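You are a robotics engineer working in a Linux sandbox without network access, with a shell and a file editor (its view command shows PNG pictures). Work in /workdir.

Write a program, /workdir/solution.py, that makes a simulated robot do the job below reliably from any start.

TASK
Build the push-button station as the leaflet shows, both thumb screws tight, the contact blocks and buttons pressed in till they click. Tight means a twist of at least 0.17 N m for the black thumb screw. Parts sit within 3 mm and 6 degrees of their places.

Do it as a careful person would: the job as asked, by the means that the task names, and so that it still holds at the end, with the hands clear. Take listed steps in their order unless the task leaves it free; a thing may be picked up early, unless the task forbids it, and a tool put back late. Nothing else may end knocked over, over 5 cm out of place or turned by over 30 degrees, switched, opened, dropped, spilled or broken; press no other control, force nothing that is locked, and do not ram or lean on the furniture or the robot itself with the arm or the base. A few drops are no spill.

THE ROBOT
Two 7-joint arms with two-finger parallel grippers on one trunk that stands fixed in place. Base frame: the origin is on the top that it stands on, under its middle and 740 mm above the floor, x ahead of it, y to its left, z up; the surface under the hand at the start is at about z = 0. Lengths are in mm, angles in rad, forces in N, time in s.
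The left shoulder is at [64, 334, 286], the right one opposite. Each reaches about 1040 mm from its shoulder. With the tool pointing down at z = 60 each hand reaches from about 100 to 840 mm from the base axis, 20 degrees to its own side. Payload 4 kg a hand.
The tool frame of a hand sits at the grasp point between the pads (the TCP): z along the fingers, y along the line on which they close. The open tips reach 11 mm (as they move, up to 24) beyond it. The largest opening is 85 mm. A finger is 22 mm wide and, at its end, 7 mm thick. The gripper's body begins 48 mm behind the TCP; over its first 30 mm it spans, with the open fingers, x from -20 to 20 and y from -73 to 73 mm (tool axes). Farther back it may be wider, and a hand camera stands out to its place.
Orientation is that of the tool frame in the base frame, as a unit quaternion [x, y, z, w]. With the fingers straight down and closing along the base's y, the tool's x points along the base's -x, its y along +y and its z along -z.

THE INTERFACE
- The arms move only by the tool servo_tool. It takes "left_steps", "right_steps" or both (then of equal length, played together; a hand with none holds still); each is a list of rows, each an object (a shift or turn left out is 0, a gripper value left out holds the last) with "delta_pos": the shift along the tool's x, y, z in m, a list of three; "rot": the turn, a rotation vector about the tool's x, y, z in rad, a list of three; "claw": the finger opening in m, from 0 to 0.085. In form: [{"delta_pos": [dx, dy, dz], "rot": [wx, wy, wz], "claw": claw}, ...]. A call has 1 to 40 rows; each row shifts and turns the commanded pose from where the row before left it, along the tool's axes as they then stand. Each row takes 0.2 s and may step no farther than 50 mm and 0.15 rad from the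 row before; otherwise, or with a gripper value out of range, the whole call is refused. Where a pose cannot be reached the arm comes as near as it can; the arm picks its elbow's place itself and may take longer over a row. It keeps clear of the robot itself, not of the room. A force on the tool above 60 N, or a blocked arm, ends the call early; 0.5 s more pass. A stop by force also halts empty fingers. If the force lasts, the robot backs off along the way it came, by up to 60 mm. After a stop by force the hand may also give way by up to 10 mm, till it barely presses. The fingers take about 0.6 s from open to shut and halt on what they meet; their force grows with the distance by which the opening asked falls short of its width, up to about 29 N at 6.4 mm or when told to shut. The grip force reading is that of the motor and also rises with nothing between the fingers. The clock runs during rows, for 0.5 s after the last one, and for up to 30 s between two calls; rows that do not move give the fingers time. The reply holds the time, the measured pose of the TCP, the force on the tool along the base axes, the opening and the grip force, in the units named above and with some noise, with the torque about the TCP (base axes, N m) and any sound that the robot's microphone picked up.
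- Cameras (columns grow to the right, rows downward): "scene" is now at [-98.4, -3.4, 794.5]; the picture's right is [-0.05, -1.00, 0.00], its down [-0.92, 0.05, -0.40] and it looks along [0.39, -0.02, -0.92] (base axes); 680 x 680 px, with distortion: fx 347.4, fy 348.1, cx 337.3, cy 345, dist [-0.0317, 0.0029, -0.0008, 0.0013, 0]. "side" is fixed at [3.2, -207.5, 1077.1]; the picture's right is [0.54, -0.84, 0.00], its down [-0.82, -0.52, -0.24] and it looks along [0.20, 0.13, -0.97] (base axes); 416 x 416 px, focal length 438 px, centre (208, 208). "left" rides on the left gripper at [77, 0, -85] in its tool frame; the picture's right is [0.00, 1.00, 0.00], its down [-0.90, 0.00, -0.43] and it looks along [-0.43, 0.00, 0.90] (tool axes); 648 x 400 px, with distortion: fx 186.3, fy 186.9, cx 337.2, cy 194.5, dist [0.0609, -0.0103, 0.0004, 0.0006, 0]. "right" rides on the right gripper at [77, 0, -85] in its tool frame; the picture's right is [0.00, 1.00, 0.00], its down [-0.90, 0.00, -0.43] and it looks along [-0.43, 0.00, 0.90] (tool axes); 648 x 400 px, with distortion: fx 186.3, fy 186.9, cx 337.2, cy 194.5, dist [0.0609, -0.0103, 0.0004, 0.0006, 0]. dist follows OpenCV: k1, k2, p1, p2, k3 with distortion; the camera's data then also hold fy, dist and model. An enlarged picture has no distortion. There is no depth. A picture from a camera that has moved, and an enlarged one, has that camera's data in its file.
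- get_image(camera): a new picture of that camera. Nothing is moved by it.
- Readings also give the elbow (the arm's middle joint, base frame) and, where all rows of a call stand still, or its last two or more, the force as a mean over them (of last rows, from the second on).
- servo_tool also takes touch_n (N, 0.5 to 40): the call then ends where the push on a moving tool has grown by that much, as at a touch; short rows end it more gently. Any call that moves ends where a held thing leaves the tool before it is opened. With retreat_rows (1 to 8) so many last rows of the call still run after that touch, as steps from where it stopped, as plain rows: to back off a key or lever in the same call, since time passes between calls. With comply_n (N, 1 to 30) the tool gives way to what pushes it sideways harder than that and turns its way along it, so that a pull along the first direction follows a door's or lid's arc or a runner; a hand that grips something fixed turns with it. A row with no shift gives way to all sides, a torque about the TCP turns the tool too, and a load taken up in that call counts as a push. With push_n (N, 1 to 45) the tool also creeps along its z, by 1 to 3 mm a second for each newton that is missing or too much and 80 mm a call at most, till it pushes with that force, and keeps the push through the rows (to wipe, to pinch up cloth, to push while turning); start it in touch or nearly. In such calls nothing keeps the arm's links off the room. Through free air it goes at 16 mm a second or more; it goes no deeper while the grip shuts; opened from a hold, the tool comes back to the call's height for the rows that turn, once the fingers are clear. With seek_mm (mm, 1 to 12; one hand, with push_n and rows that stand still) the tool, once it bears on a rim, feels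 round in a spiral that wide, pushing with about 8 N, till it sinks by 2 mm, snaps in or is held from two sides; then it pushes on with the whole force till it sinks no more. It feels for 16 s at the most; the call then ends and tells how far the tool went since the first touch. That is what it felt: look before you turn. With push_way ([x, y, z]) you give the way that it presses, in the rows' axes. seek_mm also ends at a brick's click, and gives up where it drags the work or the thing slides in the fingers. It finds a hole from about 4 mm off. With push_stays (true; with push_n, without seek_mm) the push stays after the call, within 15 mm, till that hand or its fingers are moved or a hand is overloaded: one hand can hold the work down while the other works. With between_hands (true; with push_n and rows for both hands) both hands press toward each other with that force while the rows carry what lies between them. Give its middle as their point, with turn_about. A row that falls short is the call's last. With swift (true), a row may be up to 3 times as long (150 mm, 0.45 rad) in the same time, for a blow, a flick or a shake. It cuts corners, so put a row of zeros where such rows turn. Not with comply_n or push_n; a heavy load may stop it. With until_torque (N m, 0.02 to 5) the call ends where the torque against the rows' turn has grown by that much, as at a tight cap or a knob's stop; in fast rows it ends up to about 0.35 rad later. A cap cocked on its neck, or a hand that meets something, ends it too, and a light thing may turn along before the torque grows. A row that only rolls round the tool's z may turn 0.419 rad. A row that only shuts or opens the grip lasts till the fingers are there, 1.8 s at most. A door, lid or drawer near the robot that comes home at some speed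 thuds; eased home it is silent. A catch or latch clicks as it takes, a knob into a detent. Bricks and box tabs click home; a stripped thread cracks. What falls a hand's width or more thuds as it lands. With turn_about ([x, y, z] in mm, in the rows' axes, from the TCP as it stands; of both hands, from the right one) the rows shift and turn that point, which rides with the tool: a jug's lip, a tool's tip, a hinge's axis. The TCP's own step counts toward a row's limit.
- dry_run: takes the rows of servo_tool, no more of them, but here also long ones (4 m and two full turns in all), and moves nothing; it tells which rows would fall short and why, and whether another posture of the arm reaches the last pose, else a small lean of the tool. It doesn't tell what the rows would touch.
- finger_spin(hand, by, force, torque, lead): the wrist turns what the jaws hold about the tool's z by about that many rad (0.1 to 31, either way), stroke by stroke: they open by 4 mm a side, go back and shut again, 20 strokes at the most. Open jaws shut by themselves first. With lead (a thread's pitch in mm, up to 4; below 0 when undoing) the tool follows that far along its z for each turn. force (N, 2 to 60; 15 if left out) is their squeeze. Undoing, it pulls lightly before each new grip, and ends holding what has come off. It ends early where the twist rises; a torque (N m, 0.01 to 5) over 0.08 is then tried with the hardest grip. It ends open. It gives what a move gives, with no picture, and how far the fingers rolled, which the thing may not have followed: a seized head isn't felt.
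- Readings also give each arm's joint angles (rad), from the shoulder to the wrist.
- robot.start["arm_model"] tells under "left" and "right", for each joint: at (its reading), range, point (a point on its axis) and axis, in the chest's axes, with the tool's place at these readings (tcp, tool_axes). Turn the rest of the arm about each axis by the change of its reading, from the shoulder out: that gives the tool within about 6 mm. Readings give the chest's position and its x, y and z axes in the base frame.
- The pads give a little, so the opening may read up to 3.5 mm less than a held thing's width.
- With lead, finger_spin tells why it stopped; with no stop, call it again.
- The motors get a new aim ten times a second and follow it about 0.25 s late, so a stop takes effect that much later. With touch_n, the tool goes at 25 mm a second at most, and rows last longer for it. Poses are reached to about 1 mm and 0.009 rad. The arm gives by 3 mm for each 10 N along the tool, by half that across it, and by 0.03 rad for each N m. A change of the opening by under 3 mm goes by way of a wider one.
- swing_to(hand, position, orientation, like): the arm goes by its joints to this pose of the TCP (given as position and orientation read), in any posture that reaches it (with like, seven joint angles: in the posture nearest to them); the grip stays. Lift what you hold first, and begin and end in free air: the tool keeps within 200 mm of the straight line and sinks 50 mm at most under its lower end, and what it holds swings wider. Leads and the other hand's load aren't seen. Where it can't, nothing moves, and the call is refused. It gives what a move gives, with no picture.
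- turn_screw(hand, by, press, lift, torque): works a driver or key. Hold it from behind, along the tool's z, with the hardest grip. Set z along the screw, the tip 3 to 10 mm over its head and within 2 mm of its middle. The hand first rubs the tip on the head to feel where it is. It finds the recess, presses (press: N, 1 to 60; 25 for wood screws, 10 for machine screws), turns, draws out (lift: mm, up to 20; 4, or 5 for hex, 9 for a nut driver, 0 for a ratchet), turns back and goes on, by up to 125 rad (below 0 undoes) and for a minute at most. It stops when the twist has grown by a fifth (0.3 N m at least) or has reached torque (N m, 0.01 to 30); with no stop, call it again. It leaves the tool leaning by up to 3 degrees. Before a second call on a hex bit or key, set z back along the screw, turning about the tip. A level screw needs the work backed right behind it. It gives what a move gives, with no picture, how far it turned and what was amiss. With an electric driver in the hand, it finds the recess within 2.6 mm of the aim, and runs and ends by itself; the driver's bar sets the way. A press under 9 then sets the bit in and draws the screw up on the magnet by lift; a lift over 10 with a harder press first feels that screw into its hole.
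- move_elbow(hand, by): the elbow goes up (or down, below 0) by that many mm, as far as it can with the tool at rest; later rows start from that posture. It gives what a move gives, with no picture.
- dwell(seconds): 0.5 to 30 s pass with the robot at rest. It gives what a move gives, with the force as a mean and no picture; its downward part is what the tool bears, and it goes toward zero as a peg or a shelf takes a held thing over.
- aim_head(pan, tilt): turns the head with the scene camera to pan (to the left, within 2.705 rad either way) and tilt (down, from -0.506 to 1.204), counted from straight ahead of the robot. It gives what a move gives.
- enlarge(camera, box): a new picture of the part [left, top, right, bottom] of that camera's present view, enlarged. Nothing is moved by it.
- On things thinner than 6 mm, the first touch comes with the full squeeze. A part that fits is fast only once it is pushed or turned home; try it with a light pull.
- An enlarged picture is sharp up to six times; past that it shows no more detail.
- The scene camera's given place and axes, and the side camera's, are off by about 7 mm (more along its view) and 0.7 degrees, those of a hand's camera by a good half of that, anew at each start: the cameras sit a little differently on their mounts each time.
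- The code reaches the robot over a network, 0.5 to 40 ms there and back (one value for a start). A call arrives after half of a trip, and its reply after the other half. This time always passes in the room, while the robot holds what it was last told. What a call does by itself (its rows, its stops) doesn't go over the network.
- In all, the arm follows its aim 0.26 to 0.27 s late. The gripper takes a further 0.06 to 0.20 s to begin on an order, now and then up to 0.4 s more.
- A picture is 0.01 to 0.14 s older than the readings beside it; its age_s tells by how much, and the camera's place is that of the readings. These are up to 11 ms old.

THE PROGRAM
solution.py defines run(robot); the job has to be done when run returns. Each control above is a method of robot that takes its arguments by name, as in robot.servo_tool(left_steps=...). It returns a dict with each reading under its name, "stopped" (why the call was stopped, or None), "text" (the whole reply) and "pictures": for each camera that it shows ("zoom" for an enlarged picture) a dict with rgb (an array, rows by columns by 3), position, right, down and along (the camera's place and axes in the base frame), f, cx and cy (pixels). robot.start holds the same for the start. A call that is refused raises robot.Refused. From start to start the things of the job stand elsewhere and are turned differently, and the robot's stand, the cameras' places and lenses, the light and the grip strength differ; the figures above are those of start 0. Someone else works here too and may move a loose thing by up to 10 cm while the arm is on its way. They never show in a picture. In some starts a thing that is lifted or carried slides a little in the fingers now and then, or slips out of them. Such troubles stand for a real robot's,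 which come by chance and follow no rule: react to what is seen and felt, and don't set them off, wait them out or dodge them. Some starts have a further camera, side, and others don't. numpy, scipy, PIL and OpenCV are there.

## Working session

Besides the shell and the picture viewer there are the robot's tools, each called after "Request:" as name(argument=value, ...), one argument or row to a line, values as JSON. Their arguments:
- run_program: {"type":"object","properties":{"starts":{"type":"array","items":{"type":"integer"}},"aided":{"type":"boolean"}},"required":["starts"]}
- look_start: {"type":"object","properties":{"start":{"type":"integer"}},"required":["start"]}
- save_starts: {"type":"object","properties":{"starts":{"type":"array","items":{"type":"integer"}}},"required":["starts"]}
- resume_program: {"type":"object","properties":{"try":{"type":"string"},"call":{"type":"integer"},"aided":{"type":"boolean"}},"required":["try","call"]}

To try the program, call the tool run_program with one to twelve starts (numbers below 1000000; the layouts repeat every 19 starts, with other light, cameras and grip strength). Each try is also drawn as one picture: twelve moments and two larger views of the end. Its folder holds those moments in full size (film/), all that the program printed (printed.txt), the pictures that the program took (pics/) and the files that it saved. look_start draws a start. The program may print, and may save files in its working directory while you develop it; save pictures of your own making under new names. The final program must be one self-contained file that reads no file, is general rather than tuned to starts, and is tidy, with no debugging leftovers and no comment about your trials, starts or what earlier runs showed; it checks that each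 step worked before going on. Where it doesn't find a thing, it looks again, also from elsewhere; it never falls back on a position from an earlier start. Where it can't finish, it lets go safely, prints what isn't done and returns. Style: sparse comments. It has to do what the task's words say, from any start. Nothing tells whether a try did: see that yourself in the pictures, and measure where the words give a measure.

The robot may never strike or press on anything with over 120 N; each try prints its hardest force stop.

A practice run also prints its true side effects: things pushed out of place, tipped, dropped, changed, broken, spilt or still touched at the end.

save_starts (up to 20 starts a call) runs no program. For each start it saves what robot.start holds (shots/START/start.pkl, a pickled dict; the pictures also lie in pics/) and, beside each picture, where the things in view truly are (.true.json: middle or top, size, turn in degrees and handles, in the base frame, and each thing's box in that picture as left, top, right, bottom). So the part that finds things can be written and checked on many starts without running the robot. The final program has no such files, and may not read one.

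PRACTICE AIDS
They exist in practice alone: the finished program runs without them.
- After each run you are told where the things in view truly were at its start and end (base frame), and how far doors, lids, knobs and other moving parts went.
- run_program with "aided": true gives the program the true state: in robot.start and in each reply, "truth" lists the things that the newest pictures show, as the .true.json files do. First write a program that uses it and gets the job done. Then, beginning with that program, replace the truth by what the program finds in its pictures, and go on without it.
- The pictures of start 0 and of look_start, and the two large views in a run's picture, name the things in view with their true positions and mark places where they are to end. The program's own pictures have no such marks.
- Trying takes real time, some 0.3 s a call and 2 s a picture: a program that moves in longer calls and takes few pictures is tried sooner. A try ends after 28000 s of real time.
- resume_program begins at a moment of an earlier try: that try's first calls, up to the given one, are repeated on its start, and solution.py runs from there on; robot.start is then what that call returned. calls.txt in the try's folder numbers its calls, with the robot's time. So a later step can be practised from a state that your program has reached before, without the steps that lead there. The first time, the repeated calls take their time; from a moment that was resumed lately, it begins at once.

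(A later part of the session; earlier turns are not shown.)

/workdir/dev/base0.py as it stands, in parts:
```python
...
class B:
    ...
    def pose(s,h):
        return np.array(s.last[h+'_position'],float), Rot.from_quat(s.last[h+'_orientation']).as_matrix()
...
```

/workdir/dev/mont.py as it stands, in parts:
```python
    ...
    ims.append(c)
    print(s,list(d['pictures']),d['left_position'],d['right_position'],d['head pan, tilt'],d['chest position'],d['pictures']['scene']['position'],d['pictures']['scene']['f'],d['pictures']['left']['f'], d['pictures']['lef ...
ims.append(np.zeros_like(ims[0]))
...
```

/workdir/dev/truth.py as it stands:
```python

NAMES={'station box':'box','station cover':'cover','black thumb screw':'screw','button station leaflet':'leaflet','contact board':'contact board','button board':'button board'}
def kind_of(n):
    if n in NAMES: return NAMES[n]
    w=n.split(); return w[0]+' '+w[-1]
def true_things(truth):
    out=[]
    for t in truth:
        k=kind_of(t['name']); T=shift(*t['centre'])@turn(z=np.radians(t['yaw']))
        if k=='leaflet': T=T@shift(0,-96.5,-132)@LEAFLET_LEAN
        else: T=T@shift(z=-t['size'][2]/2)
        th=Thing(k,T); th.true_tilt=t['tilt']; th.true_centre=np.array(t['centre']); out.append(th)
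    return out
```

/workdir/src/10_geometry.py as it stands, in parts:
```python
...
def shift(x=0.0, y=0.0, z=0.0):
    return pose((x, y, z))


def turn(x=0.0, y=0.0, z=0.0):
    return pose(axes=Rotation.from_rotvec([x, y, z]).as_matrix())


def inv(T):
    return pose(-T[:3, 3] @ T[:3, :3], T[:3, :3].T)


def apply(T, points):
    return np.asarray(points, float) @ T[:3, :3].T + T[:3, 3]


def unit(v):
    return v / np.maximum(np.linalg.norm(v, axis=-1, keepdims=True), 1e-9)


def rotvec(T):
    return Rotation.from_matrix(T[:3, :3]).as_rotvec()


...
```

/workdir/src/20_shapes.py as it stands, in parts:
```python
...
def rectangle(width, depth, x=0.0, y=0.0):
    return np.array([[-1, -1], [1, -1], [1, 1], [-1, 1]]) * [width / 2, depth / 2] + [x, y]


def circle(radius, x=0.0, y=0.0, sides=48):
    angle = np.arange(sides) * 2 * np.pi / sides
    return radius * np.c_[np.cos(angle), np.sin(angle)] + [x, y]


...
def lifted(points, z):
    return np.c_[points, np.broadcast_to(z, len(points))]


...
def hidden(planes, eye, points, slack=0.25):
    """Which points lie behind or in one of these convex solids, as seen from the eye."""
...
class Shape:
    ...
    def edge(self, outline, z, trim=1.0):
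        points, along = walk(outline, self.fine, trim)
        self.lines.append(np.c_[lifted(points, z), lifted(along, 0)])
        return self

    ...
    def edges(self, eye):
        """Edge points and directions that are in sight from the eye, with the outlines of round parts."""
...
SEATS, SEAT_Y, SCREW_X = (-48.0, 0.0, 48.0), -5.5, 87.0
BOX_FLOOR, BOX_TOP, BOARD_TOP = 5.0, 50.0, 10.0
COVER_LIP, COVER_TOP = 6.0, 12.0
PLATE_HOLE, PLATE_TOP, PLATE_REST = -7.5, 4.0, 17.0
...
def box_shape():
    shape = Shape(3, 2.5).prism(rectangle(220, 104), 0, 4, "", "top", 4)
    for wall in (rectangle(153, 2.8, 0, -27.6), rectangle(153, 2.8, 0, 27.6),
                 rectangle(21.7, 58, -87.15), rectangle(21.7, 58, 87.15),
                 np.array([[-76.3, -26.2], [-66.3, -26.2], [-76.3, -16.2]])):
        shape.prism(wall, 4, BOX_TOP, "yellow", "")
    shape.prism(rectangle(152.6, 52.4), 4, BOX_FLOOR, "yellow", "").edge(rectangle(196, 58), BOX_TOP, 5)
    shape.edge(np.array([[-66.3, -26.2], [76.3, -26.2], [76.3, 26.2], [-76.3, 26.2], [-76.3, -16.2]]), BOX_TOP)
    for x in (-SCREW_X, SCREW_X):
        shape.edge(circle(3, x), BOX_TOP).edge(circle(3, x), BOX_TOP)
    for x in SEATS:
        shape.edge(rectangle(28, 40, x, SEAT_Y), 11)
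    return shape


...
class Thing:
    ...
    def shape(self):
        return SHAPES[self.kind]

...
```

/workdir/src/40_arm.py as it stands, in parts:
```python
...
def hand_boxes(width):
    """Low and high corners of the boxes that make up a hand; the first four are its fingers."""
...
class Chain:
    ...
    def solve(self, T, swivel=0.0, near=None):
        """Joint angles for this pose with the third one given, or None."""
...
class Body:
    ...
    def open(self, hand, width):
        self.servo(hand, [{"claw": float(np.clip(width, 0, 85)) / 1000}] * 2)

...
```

Request:
run_program(
  starts=[210,218,219,222,224,225,227],
  aided=true,
)

```text
start 210: the program ran to its end; ended at 214 s after 104 calls; force stops 0; side effects: none; picture: runs/014_start210/film.png
truly, at the start (base frame, mm): station box middle [290.0, -27.0, 25.0], turned -9.0 degrees; station cover middle [411.0, 317.0, 14.0], turned 137.0 degrees; green legend plate middle [274.0, -285.0, 22.0], turned -89.0 degrees; red legend plate middle [275.0, -353.0, 22.0], turned -89.0 degrees; blue legend plate middle [273.0, -217.0, 22.0], turned -89.0 degrees; green contact block middle [357.0, 166.0, 27.0], turned -111.0 degrees; red contact block middle [177.0, -171.0, 17.0], turned -79.0 degrees; green contact block middle [345.0, -142.0, 17.0], turned 179.0 degrees; black thumb screw middle [198.0, 339.0, 16.0], turned -90.0 degrees; black thumb screw middle [256.0, 381.0, 16.0], turned -180.0 degrees; green push button middle [422.0, -373.0, 27.0], turned -42.0 degrees; red push button middle [208.0, -372.0, 25.0], turned -22.0 degrees; blue push button middle [344.0, -468.0, 17.0], turned 116.0 degrees; button station leaflet middle [577.0, -52.0, 133.0], turned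 -85.0 degrees; button board middle [328.0, -284.0, 16.0], turned -89.0 degrees; contact board middle [334.0, 191.0, 13.0], turned -89.0 degrees
truly, at the end (base frame, mm): station box middle [290.0, -27.0, 25.0], turned -9.0 degrees; station cover middle [411.0, 317.0, 14.0], turned 137.0 degrees; green legend plate middle [274.0, -285.0, 22.0], turned -89.0 degrees; red legend plate middle [275.0, -353.0, 22.0], turned -89.0 degrees; blue legend plate middle [273.0, -217.0, 22.0], turned -89.0 degrees; green contact block middle [357.0, 166.0, 27.0], turned -111.0 degrees; red contact block middle [177.0, -171.0, 17.0], turned -79.0 degrees; green contact block middle [345.0, -142.0, 17.0], turned 179.0 degrees; black thumb screw middle [198.0, 339.0, 16.0], turned -90.0 degrees; black thumb screw middle [256.0, 381.0, 16.0], turned -180.0 degrees; green push button middle [422.0, -373.0, 27.0], turned -42.0 degrees; red push button middle [208.0, -372.0, 25.0], turned -22.0 degrees; blue push button middle [344.0, -468.0, 17.0], turned 116.0 degrees; button board middle [328.0, -284.0, 16.0], turned -89.0 degrees
done 47 213.7

start 218: the program ran to its end; ended at 167 s after 89 calls; force stops 0; side effects: none; picture: runs/014_start218/film.png
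truly, at the start (base frame, mm): station box middle [297.0, 8.0, 25.0], turned -88.0 degrees; station cover middle [422.0, 164.0, 15.0], turned 82.0 degrees; green legend plate middle [266.0, -260.0, 22.0], turned -90.0 degrees; red legend plate middle [266.0, -328.0, 22.0], turned -90.0 degrees; blue legend plate middle [266.0, -192.0, 22.0], turned -90.0 degrees; green contact block middle [179.0, 231.0, 17.0], turned -169.0 degrees; red contact block middle [198.0, 408.0, 17.0], turned 6.0 degrees; green contact block middle [392.0, 401.0, 11.0], turned 94.0 degrees; black thumb screw middle [200.0, 314.0, 16.0], turned 178.0 degrees; black thumb screw middle [153.0, 353.0, 16.0], turned 6.0 degrees; green push button middle [195.0, -125.0, 17.0], turned -13.0 degrees; red push button middle [308.0, -393.0, 25.0], turned 142.0 degrees; blue push button middle [498.0, -278.0, 17.0], turned 46.0 degrees; button station leaflet middle [587.0, 26.0, 133.0], turned -91.0 degrees; contact board middle [331.0, 257.0, 13.0], turned -92.0 degrees; button board middle [319.0, -260.0, 16.0], turned -90.0 degrees
truly, at the end (base frame, mm): station box middle [297.0, 8.0, 25.0], turned -88.0 degrees; station cover middle [422.0, 164.0, 15.0], turned 82.0 degrees; green legend plate middle [266.0, -260.0, 22.0], turned -90.0 degrees; red legend plate middle [266.0, -328.0, 22.0], turned -90.0 degrees; blue legend plate middle [266.0, -192.0, 22.0], turned -90.0 degrees; green contact block middle [179.0, 231.0, 17.0], turned -169.0 degrees; red contact block middle [198.0, 408.0, 17.0], turned 6.0 degrees; green contact block middle [392.0, 401.0, 11.0], turned 94.0 degrees; black thumb screw middle [200.0, 314.0, 16.0], turned 178.0 degrees; black thumb screw middle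 [153.0, 353.0, 16.0], turned 6.0 degrees; green push button middle [195.0, -125.0, 17.0], turned -13.0 degrees; red push button middle [308.0, -393.0, 25.0], turned 142.0 degrees; blue push button middle [498.0, -278.0, 17.0], turned 46.0 degrees; button board middle [319.0, -260.0, 16.0], turned -90.0 degrees
no view red block
no view screw
no view screw
done 41 167.2

start 219: the program ran to its end; ended at 179 s after 97 calls; force stops 0; side effects: none; picture: runs/014_start219/film.png
truly, at the start (base frame, mm): station box middle [304.0, -60.0, 25.0], turned -90.0 degrees; station cover middle [407.0, 172.0, 17.0], turned 78.0 degrees; green legend plate middle [266.0, -310.0, 22.0], turned -90.0 degrees; red legend plate middle [266.0, -378.0, 22.0], turned -90.0 degrees; blue legend plate middle [266.0, -242.0, 22.0], turned -90.0 degrees; green contact block middle [395.0, -75.0, 17.0], turned 95.0 degrees; red contact block middle [287.0, 309.0, 27.0], turned 28.0 degrees; green contact block middle [193.0, 174.0, 11.0], turned -16.0 degrees; black thumb screw middle [206.0, 217.0, 16.0], turned 59.0 degrees; black thumb screw middle [178.0, 63.0, 16.0], turned -134.0 degrees; green push button middle [228.0, -441.0, 17.0], turned -154.0 degrees; red push button middle [166.0, -314.0, 25.0], turned -77.0 degrees; blue push button middle [198.0, -69.0, 17.0], turned -154.0 degrees; contact board middle [323.0, 203.0, 13.0], turned -89.0 degrees; button station leaflet middle [604.0, -79.0, 133.0], turned -89.0 degrees; button board middle [319.0, -310.0, 16.0], turned -90.0 degrees
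truly, at the end (base frame, mm): station box middle [304.0, -60.0, 25.0], turned -90.0 degrees; station cover middle [407.0, 172.0, 17.0], turned 78.0 degrees; green legend plate middle [266.0, -310.0, 22.0], turned -90.0 degrees; red legend plate middle [266.0, -378.0, 22.0], turned -90.0 degrees; blue legend plate middle [266.0, -242.0, 22.0], turned -90.0 degrees; green contact block middle [395.0, -75.0, 17.0], turned 95.0 degrees; red contact block middle [287.0, 309.0, 27.0], turned 28.0 degrees; green contact block middle [193.0, 174.0, 11.0], turned -16.0 degrees; black thumb screw middle [206.0, 217.0, 16.0], turned 59.0 degrees; black thumb screw middle [178.0, 63.0, 16.0], turned -134.0 degrees; green push button middle [228.0, -441.0, 17.0], turned -154.0 degrees; red push button middle [166.0, -314.0, 25.0], turned -77.0 degrees; blue push button middle [198.0, -69.0, 17.0], turned -154.0 degrees; button board middle [319.0, -310.0, 16.0], turned -90.0 degrees
no view red button
done 45 179.2

start 222: the program ran to its end; ended at 185 s after 98 calls; force stops 0; side effects: none; picture: runs/014_start222/film.png
truly, at the start (base frame, mm): station box middle [258.0, -5.0, 25.0], turned -87.0 degrees; station cover middle [364.0, 320.0, 17.0], turned -68.0 degrees; green legend plate middle [226.0, -253.0, 22.0], turned -87.0 degrees; red legend plate middle [229.0, -321.0, 22.0], turned -87.0 degrees; blue legend plate middle [222.0, -185.0, 22.0], turned -87.0 degrees; green contact block middle [378.0, 159.0, 22.0], turned 60.0 degrees; red contact block middle [220.0, 229.0, 27.0], turned 103.0 degrees; green contact block middle [359.0, 39.0, 17.0], turned -7.0 degrees; black thumb screw middle [150.0, 69.0, 16.0], turned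 -27.0 degrees; black thumb screw middle [130.0, 162.0, 16.0], turned -90.0 degrees; green push button middle [168.0, -78.0, 17.0], turned 84.0 degrees; red push button middle [217.0, -376.0, 25.0], turned -93.0 degrees; blue push button middle [276.0, -417.0, 17.0], turned 31.0 degrees; button station leaflet middle [519.0, -116.0, 133.0], turned -86.0 degrees; button board middle [279.0, -250.0, 16.0], turned -87.0 degrees; contact board middle [268.0, 254.0, 13.0], turned -95.0 degrees
truly, at the end (base frame, mm): station box middle [258.0, -5.0, 25.0], turned -87.0 degrees; station cover middle [364.0, 320.0, 17.0], turned -68.0 degrees; green legend plate middle [226.0, -253.0, 22.0], turned -87.0 degrees; red legend plate middle [229.0, -321.0, 22.0], turned -87.0 degrees; blue legend plate middle [222.0, -185.0, 22.0], turned -87.0 degrees; green contact block middle [378.0, 159.0, 22.0], turned 60.0 degrees; red contact block middle [220.0, 229.0, 27.0], turned 103.0 degrees; green contact block middle [359.0, 39.0, 17.0], turned -7.0 degrees; black thumb screw middle [150.0, 69.0, 16.0], turned -27.0 degrees; black thumb screw middle [130.0, 162.0, 16.0], turned -90.0 degrees; green push button middle [168.0, -78.0, 17.0], turned 84.0 degrees; red push button middle [217.0, -376.0, 25.0], turned -93.0 degrees; blue push button middle [276.0, -417.0, 17.0], turned 31.0 degrees; button board middle [279.0, -250.0, 16.0], turned -87.0 degrees; button station leaflet middle [519.0, -116.0, 133.0], turned -86.0 degrees
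no view red button
done 45 185.0

start 224: the program ran to its end; ended at 182 s after 97 calls; force stops 0; side effects: none; picture: runs/014_start224/film.png
truly, at the start (base frame, mm): station box middle [303.0, 20.0, 25.0], turned 1.0 degrees; station cover middle [409.0, 435.0, 17.0], turned -60.0 degrees; green legend plate middle [271.0, -159.0, 22.0], turned -90.0 degrees; red legend plate middle [271.0, -227.0, 22.0], turned -90.0 degrees; blue legend plate middle [271.0, -91.0, 22.0], turned -90.0 degrees; green contact block middle [404.0, 216.0, 22.0], turned -27.0 degrees; red contact block middle [231.0, 255.0, 27.0], turned 139.0 degrees; green contact block middle [199.0, 199.0, 17.0], turned 146.0 degrees; black thumb screw middle [166.0, 435.0, 9.0], turned 142.0 degrees; black thumb screw middle [214.0, 109.0, 16.0], turned -24.0 degrees; green push button middle [187.0, -100.0, 17.0], turned 29.0 degrees; red push button middle [414.0, -94.0, 35.0], turned -132.0 degrees; blue push button middle [224.0, -297.0, 17.0], turned -72.0 degrees; button station leaflet middle [569.0, 74.0, 133.0], turned -92.0 degrees; button board middle [325.0, -159.0, 16.0], turned -90.0 degrees; contact board middle [319.0, 350.0, 13.0], turned -90.0 degrees
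truly, at the end (base frame, mm): station box middle [303.0, 20.0, 25.0], turned 1.0 degrees; station cover middle [409.0, 435.0, 17.0], turned -60.0 degrees; green legend plate middle [271.0, -159.0, 22.0], turned -90.0 degrees; red legend plate middle [271.0, -227.0, 22.0], turned -90.0 degrees; blue legend plate middle [271.0, -91.0, 22.0], turned -90.0 degrees; green contact block middle [404.0, 216.0, 22.0], turned -27.0 degrees; red contact block middle [231.0, 255.0, 27.0], turned 139.0 degrees; green contact block middle [199.0, 199.0, 17.0], turned 146.0 degrees; black thumb screw middle [166.0, 435.0, 9.0], turned 142.0 degrees; black thumb screw middle [214.0, 109.0, 16.0], turned -24.0 degrees; green push button middle [187.0, -100.0, 17.0], turned 29.0 degrees; red push button middle [414.0, -94.0, 35.0], turned -132.0 degrees; blue push button middle [224.0, -297.0, 17.0], turned -72.0 degrees; button board middle [325.0, -159.0, 16.0], turned -90.0 degrees
no view screw
done 45 181.5

start 225: the program ran to its end; ended at 167 s after 92 calls; force stops 0; side effects: none; picture: runs/014_start225/film.png
truly, at the start (base frame, mm): station box middle [233.0, 91.0, 25.0], turned -83.0 degrees; station cover middle [232.0, 502.0, 7.0], turned -2.0 degrees; green legend plate middle [207.0, -185.0, 22.0], turned -88.0 degrees; red legend plate middle [210.0, -253.0, 22.0], turned -88.0 degrees; blue legend plate middle [204.0, -117.0, 22.0], turned -88.0 degrees; green contact block middle [156.0, 300.0, 22.0], turned 90.0 degrees; red contact block middle [340.0, 111.0, 17.0], turned 108.0 degrees; green contact block middle [158.0, 367.0, 23.0], turned 42.0 degrees; black thumb screw middle [306.0, 413.0, 26.0], turned 56.0 degrees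; black thumb screw middle [394.0, 300.0, 16.0], turned -120.0 degrees; green push button middle [412.0, -177.0, 17.0], turned -158.0 degrees; red push button middle [403.0, -27.0, 25.0], turned 177.0 degrees; blue push button middle [123.0, 20.0, 17.0], turned -67.0 degrees; button station leaflet middle [560.0, 130.0, 133.0], turned -90.0 degrees; button board middle [261.0, -182.0, 16.0], turned -88.0 degrees; contact board middle [269.0, 350.0, 13.0], turned -90.0 degrees
truly, at the end (base frame, mm): station box middle [233.0, 91.0, 25.0], turned -83.0 degrees; station cover middle [232.0, 502.0, 7.0], turned -2.0 degrees; green legend plate middle [207.0, -185.0, 22.0], turned -88.0 degrees; red legend plate middle [210.0, -253.0, 22.0], turned -88.0 degrees; blue legend plate middle [204.0, -117.0, 22.0], turned -88.0 degrees; green contact block middle [156.0, 300.0, 22.0], turned 90.0 degrees; red contact block middle [340.0, 111.0, 17.0], turned 108.0 degrees; green contact block middle [158.0, 367.0, 23.0], turned 42.0 degrees; black thumb screw middle [306.0, 413.0, 26.0], turned 56.0 degrees; black thumb screw middle [394.0, 300.0, 16.0], turned -120.0 degrees; green push button middle [412.0, -177.0, 17.0], turned -158.0 degrees; red push button middle [403.0, -27.0, 25.0], turned 177.0 degrees; blue push button middle [123.0, 20.0, 17.0], turned -67.0 degrees; button board middle [261.0, -182.0, 16.0], turned -88.0 degrees
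no view green block
no view green block
done 43 166.9

start 227: the program ran to its end; ended at 175 s after 94 calls; force stops 0; side effects: none; picture: runs/014_start227/film.png
truly, at the start (base frame, mm): station box middle [291.0, 27.0, 25.0], turned -25.0 degrees; station cover middle [406.0, 312.0, 17.0], turned 82.0 degrees; green legend plate middle [266.0, -260.0, 22.0], turned -90.0 degrees; red legend plate middle [266.0, -328.0, 22.0], turned -90.0 degrees; blue legend plate middle [266.0, -192.0, 22.0], turned -90.0 degrees; green contact block middle [201.0, 206.0, 17.0], turned -8.0 degrees; red contact block middle [165.0, -104.0, 17.0], turned 76.0 degrees; green contact block middle [210.0, 408.0, 17.0], turned -168.0 degrees; black thumb screw middle [153.0, 207.0, 16.0], turned -174.0 degrees; black thumb screw middle [196.0, 314.0, 16.0], turned -95.0 degrees; green push button middle [417.0, -393.0, 17.0], turned 157.0 degrees; red push button middle [462.0, -233.0, 15.0], turned -100.0 degrees; blue push button middle [412.0, -171.0, 27.0], turned 82.0 degrees; button station leaflet middle [614.0, 12.0, 133.0], turned -92.0 degrees; contact board middle [343.0, 257.0, 13.0], turned -90.0 degrees; button board middle [319.0, -260.0, 16.0], turned -90.0 degrees
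truly, at the end (base frame, mm): station box middle [291.0, 27.0, 25.0], turned -25.0 degrees; station cover middle [406.0, 312.0, 17.0], turned 82.0 degrees; green legend plate middle [266.0, -260.0, 22.0], turned -90.0 degrees; red legend plate middle [266.0, -328.0, 22.0], turned -90.0 degrees; blue legend plate middle [266.0, -192.0, 22.0], turned -90.0 degrees; green contact block middle [201.0, 206.0, 17.0], turned -8.0 degrees; red contact block middle [165.0, -104.0, 17.0], turned 76.0 degrees; green contact block middle [210.0, 408.0, 17.0], turned -168.0 degrees; black thumb screw middle [153.0, 207.0, 16.0], turned -174.0 degrees; black thumb screw middle [196.0, 314.0, 16.0], turned -95.0 degrees; green push button middle [417.0, -393.0, 17.0], turned 157.0 degrees; red push button middle [462.0, -233.0, 15.0], turned -100.0 degrees; blue push button middle [412.0, -171.0, 27.0], turned 82.0 degrees; button board middle [319.0, -260.0, 16.0], turned -90.0 degrees
no view green block
no view screw
done 43 175.4
```

```bash
cd /workdir; ls -l --time-style=full-iso runs/0{14,15,16,17,18,19,20}*/{solution.py,data.pkl} | awk '{print $7,$9}'
```

```text
16:21:39.033498051 runs/014_start210/data.pkl
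16:17:09.998476881 runs/014_start210/solution.py
16:20:48.473496309 runs/014_start218/data.pkl
16:17:09.532244656 runs/014_start218/solution.py
16:21:05.437496893 runs/014_start219/data.pkl
16:17:09.398215065 runs/014_start219/solution.py
16:21:25.777497594 runs/014_start222/data.pkl
16:17:38.861606052 runs/014_start222/solution.py
16:20:56.325496579 runs/014_start224/data.pkl
16:17:10.092069740 runs/014_start224/solution.py
16:21:11.529497103 runs/014_start225/data.pkl
16:17:40.625338818 runs/014_start225/solution.py
16:21:16.829497286 runs/014_start227/data.pkl
16:17:38.500493682 runs/014_start227/solution.pyls: cannot access 'runs/015*/solution.py': No such file or directory
ls: cannot access 'runs/015*/data.pkl': No such file or directory
ls: cannot access 'runs/016*/solution.py': No such file or directory
ls: cannot access 'runs/016*/data.pkl': No such file or directory
ls: cannot access 'runs/017*/solution.py': No such file or directory
ls: cannot access 'runs/017*/data.pkl': No such file or directory
ls: cannot access 'runs/018*/solution.py': No such file or directory
ls: cannot access 'runs/018*/data.pkl': No such file or directory
ls: cannot access 'runs/019*/solution.py': No such file or directory
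ls: cannot access 'runs/019*/data.pkl': No such file or directory
ls: cannot access 'runs/020*/solution.py': No such file or directory
ls: cannot access 'runs/020*/data.pkl': No such file or directory
```

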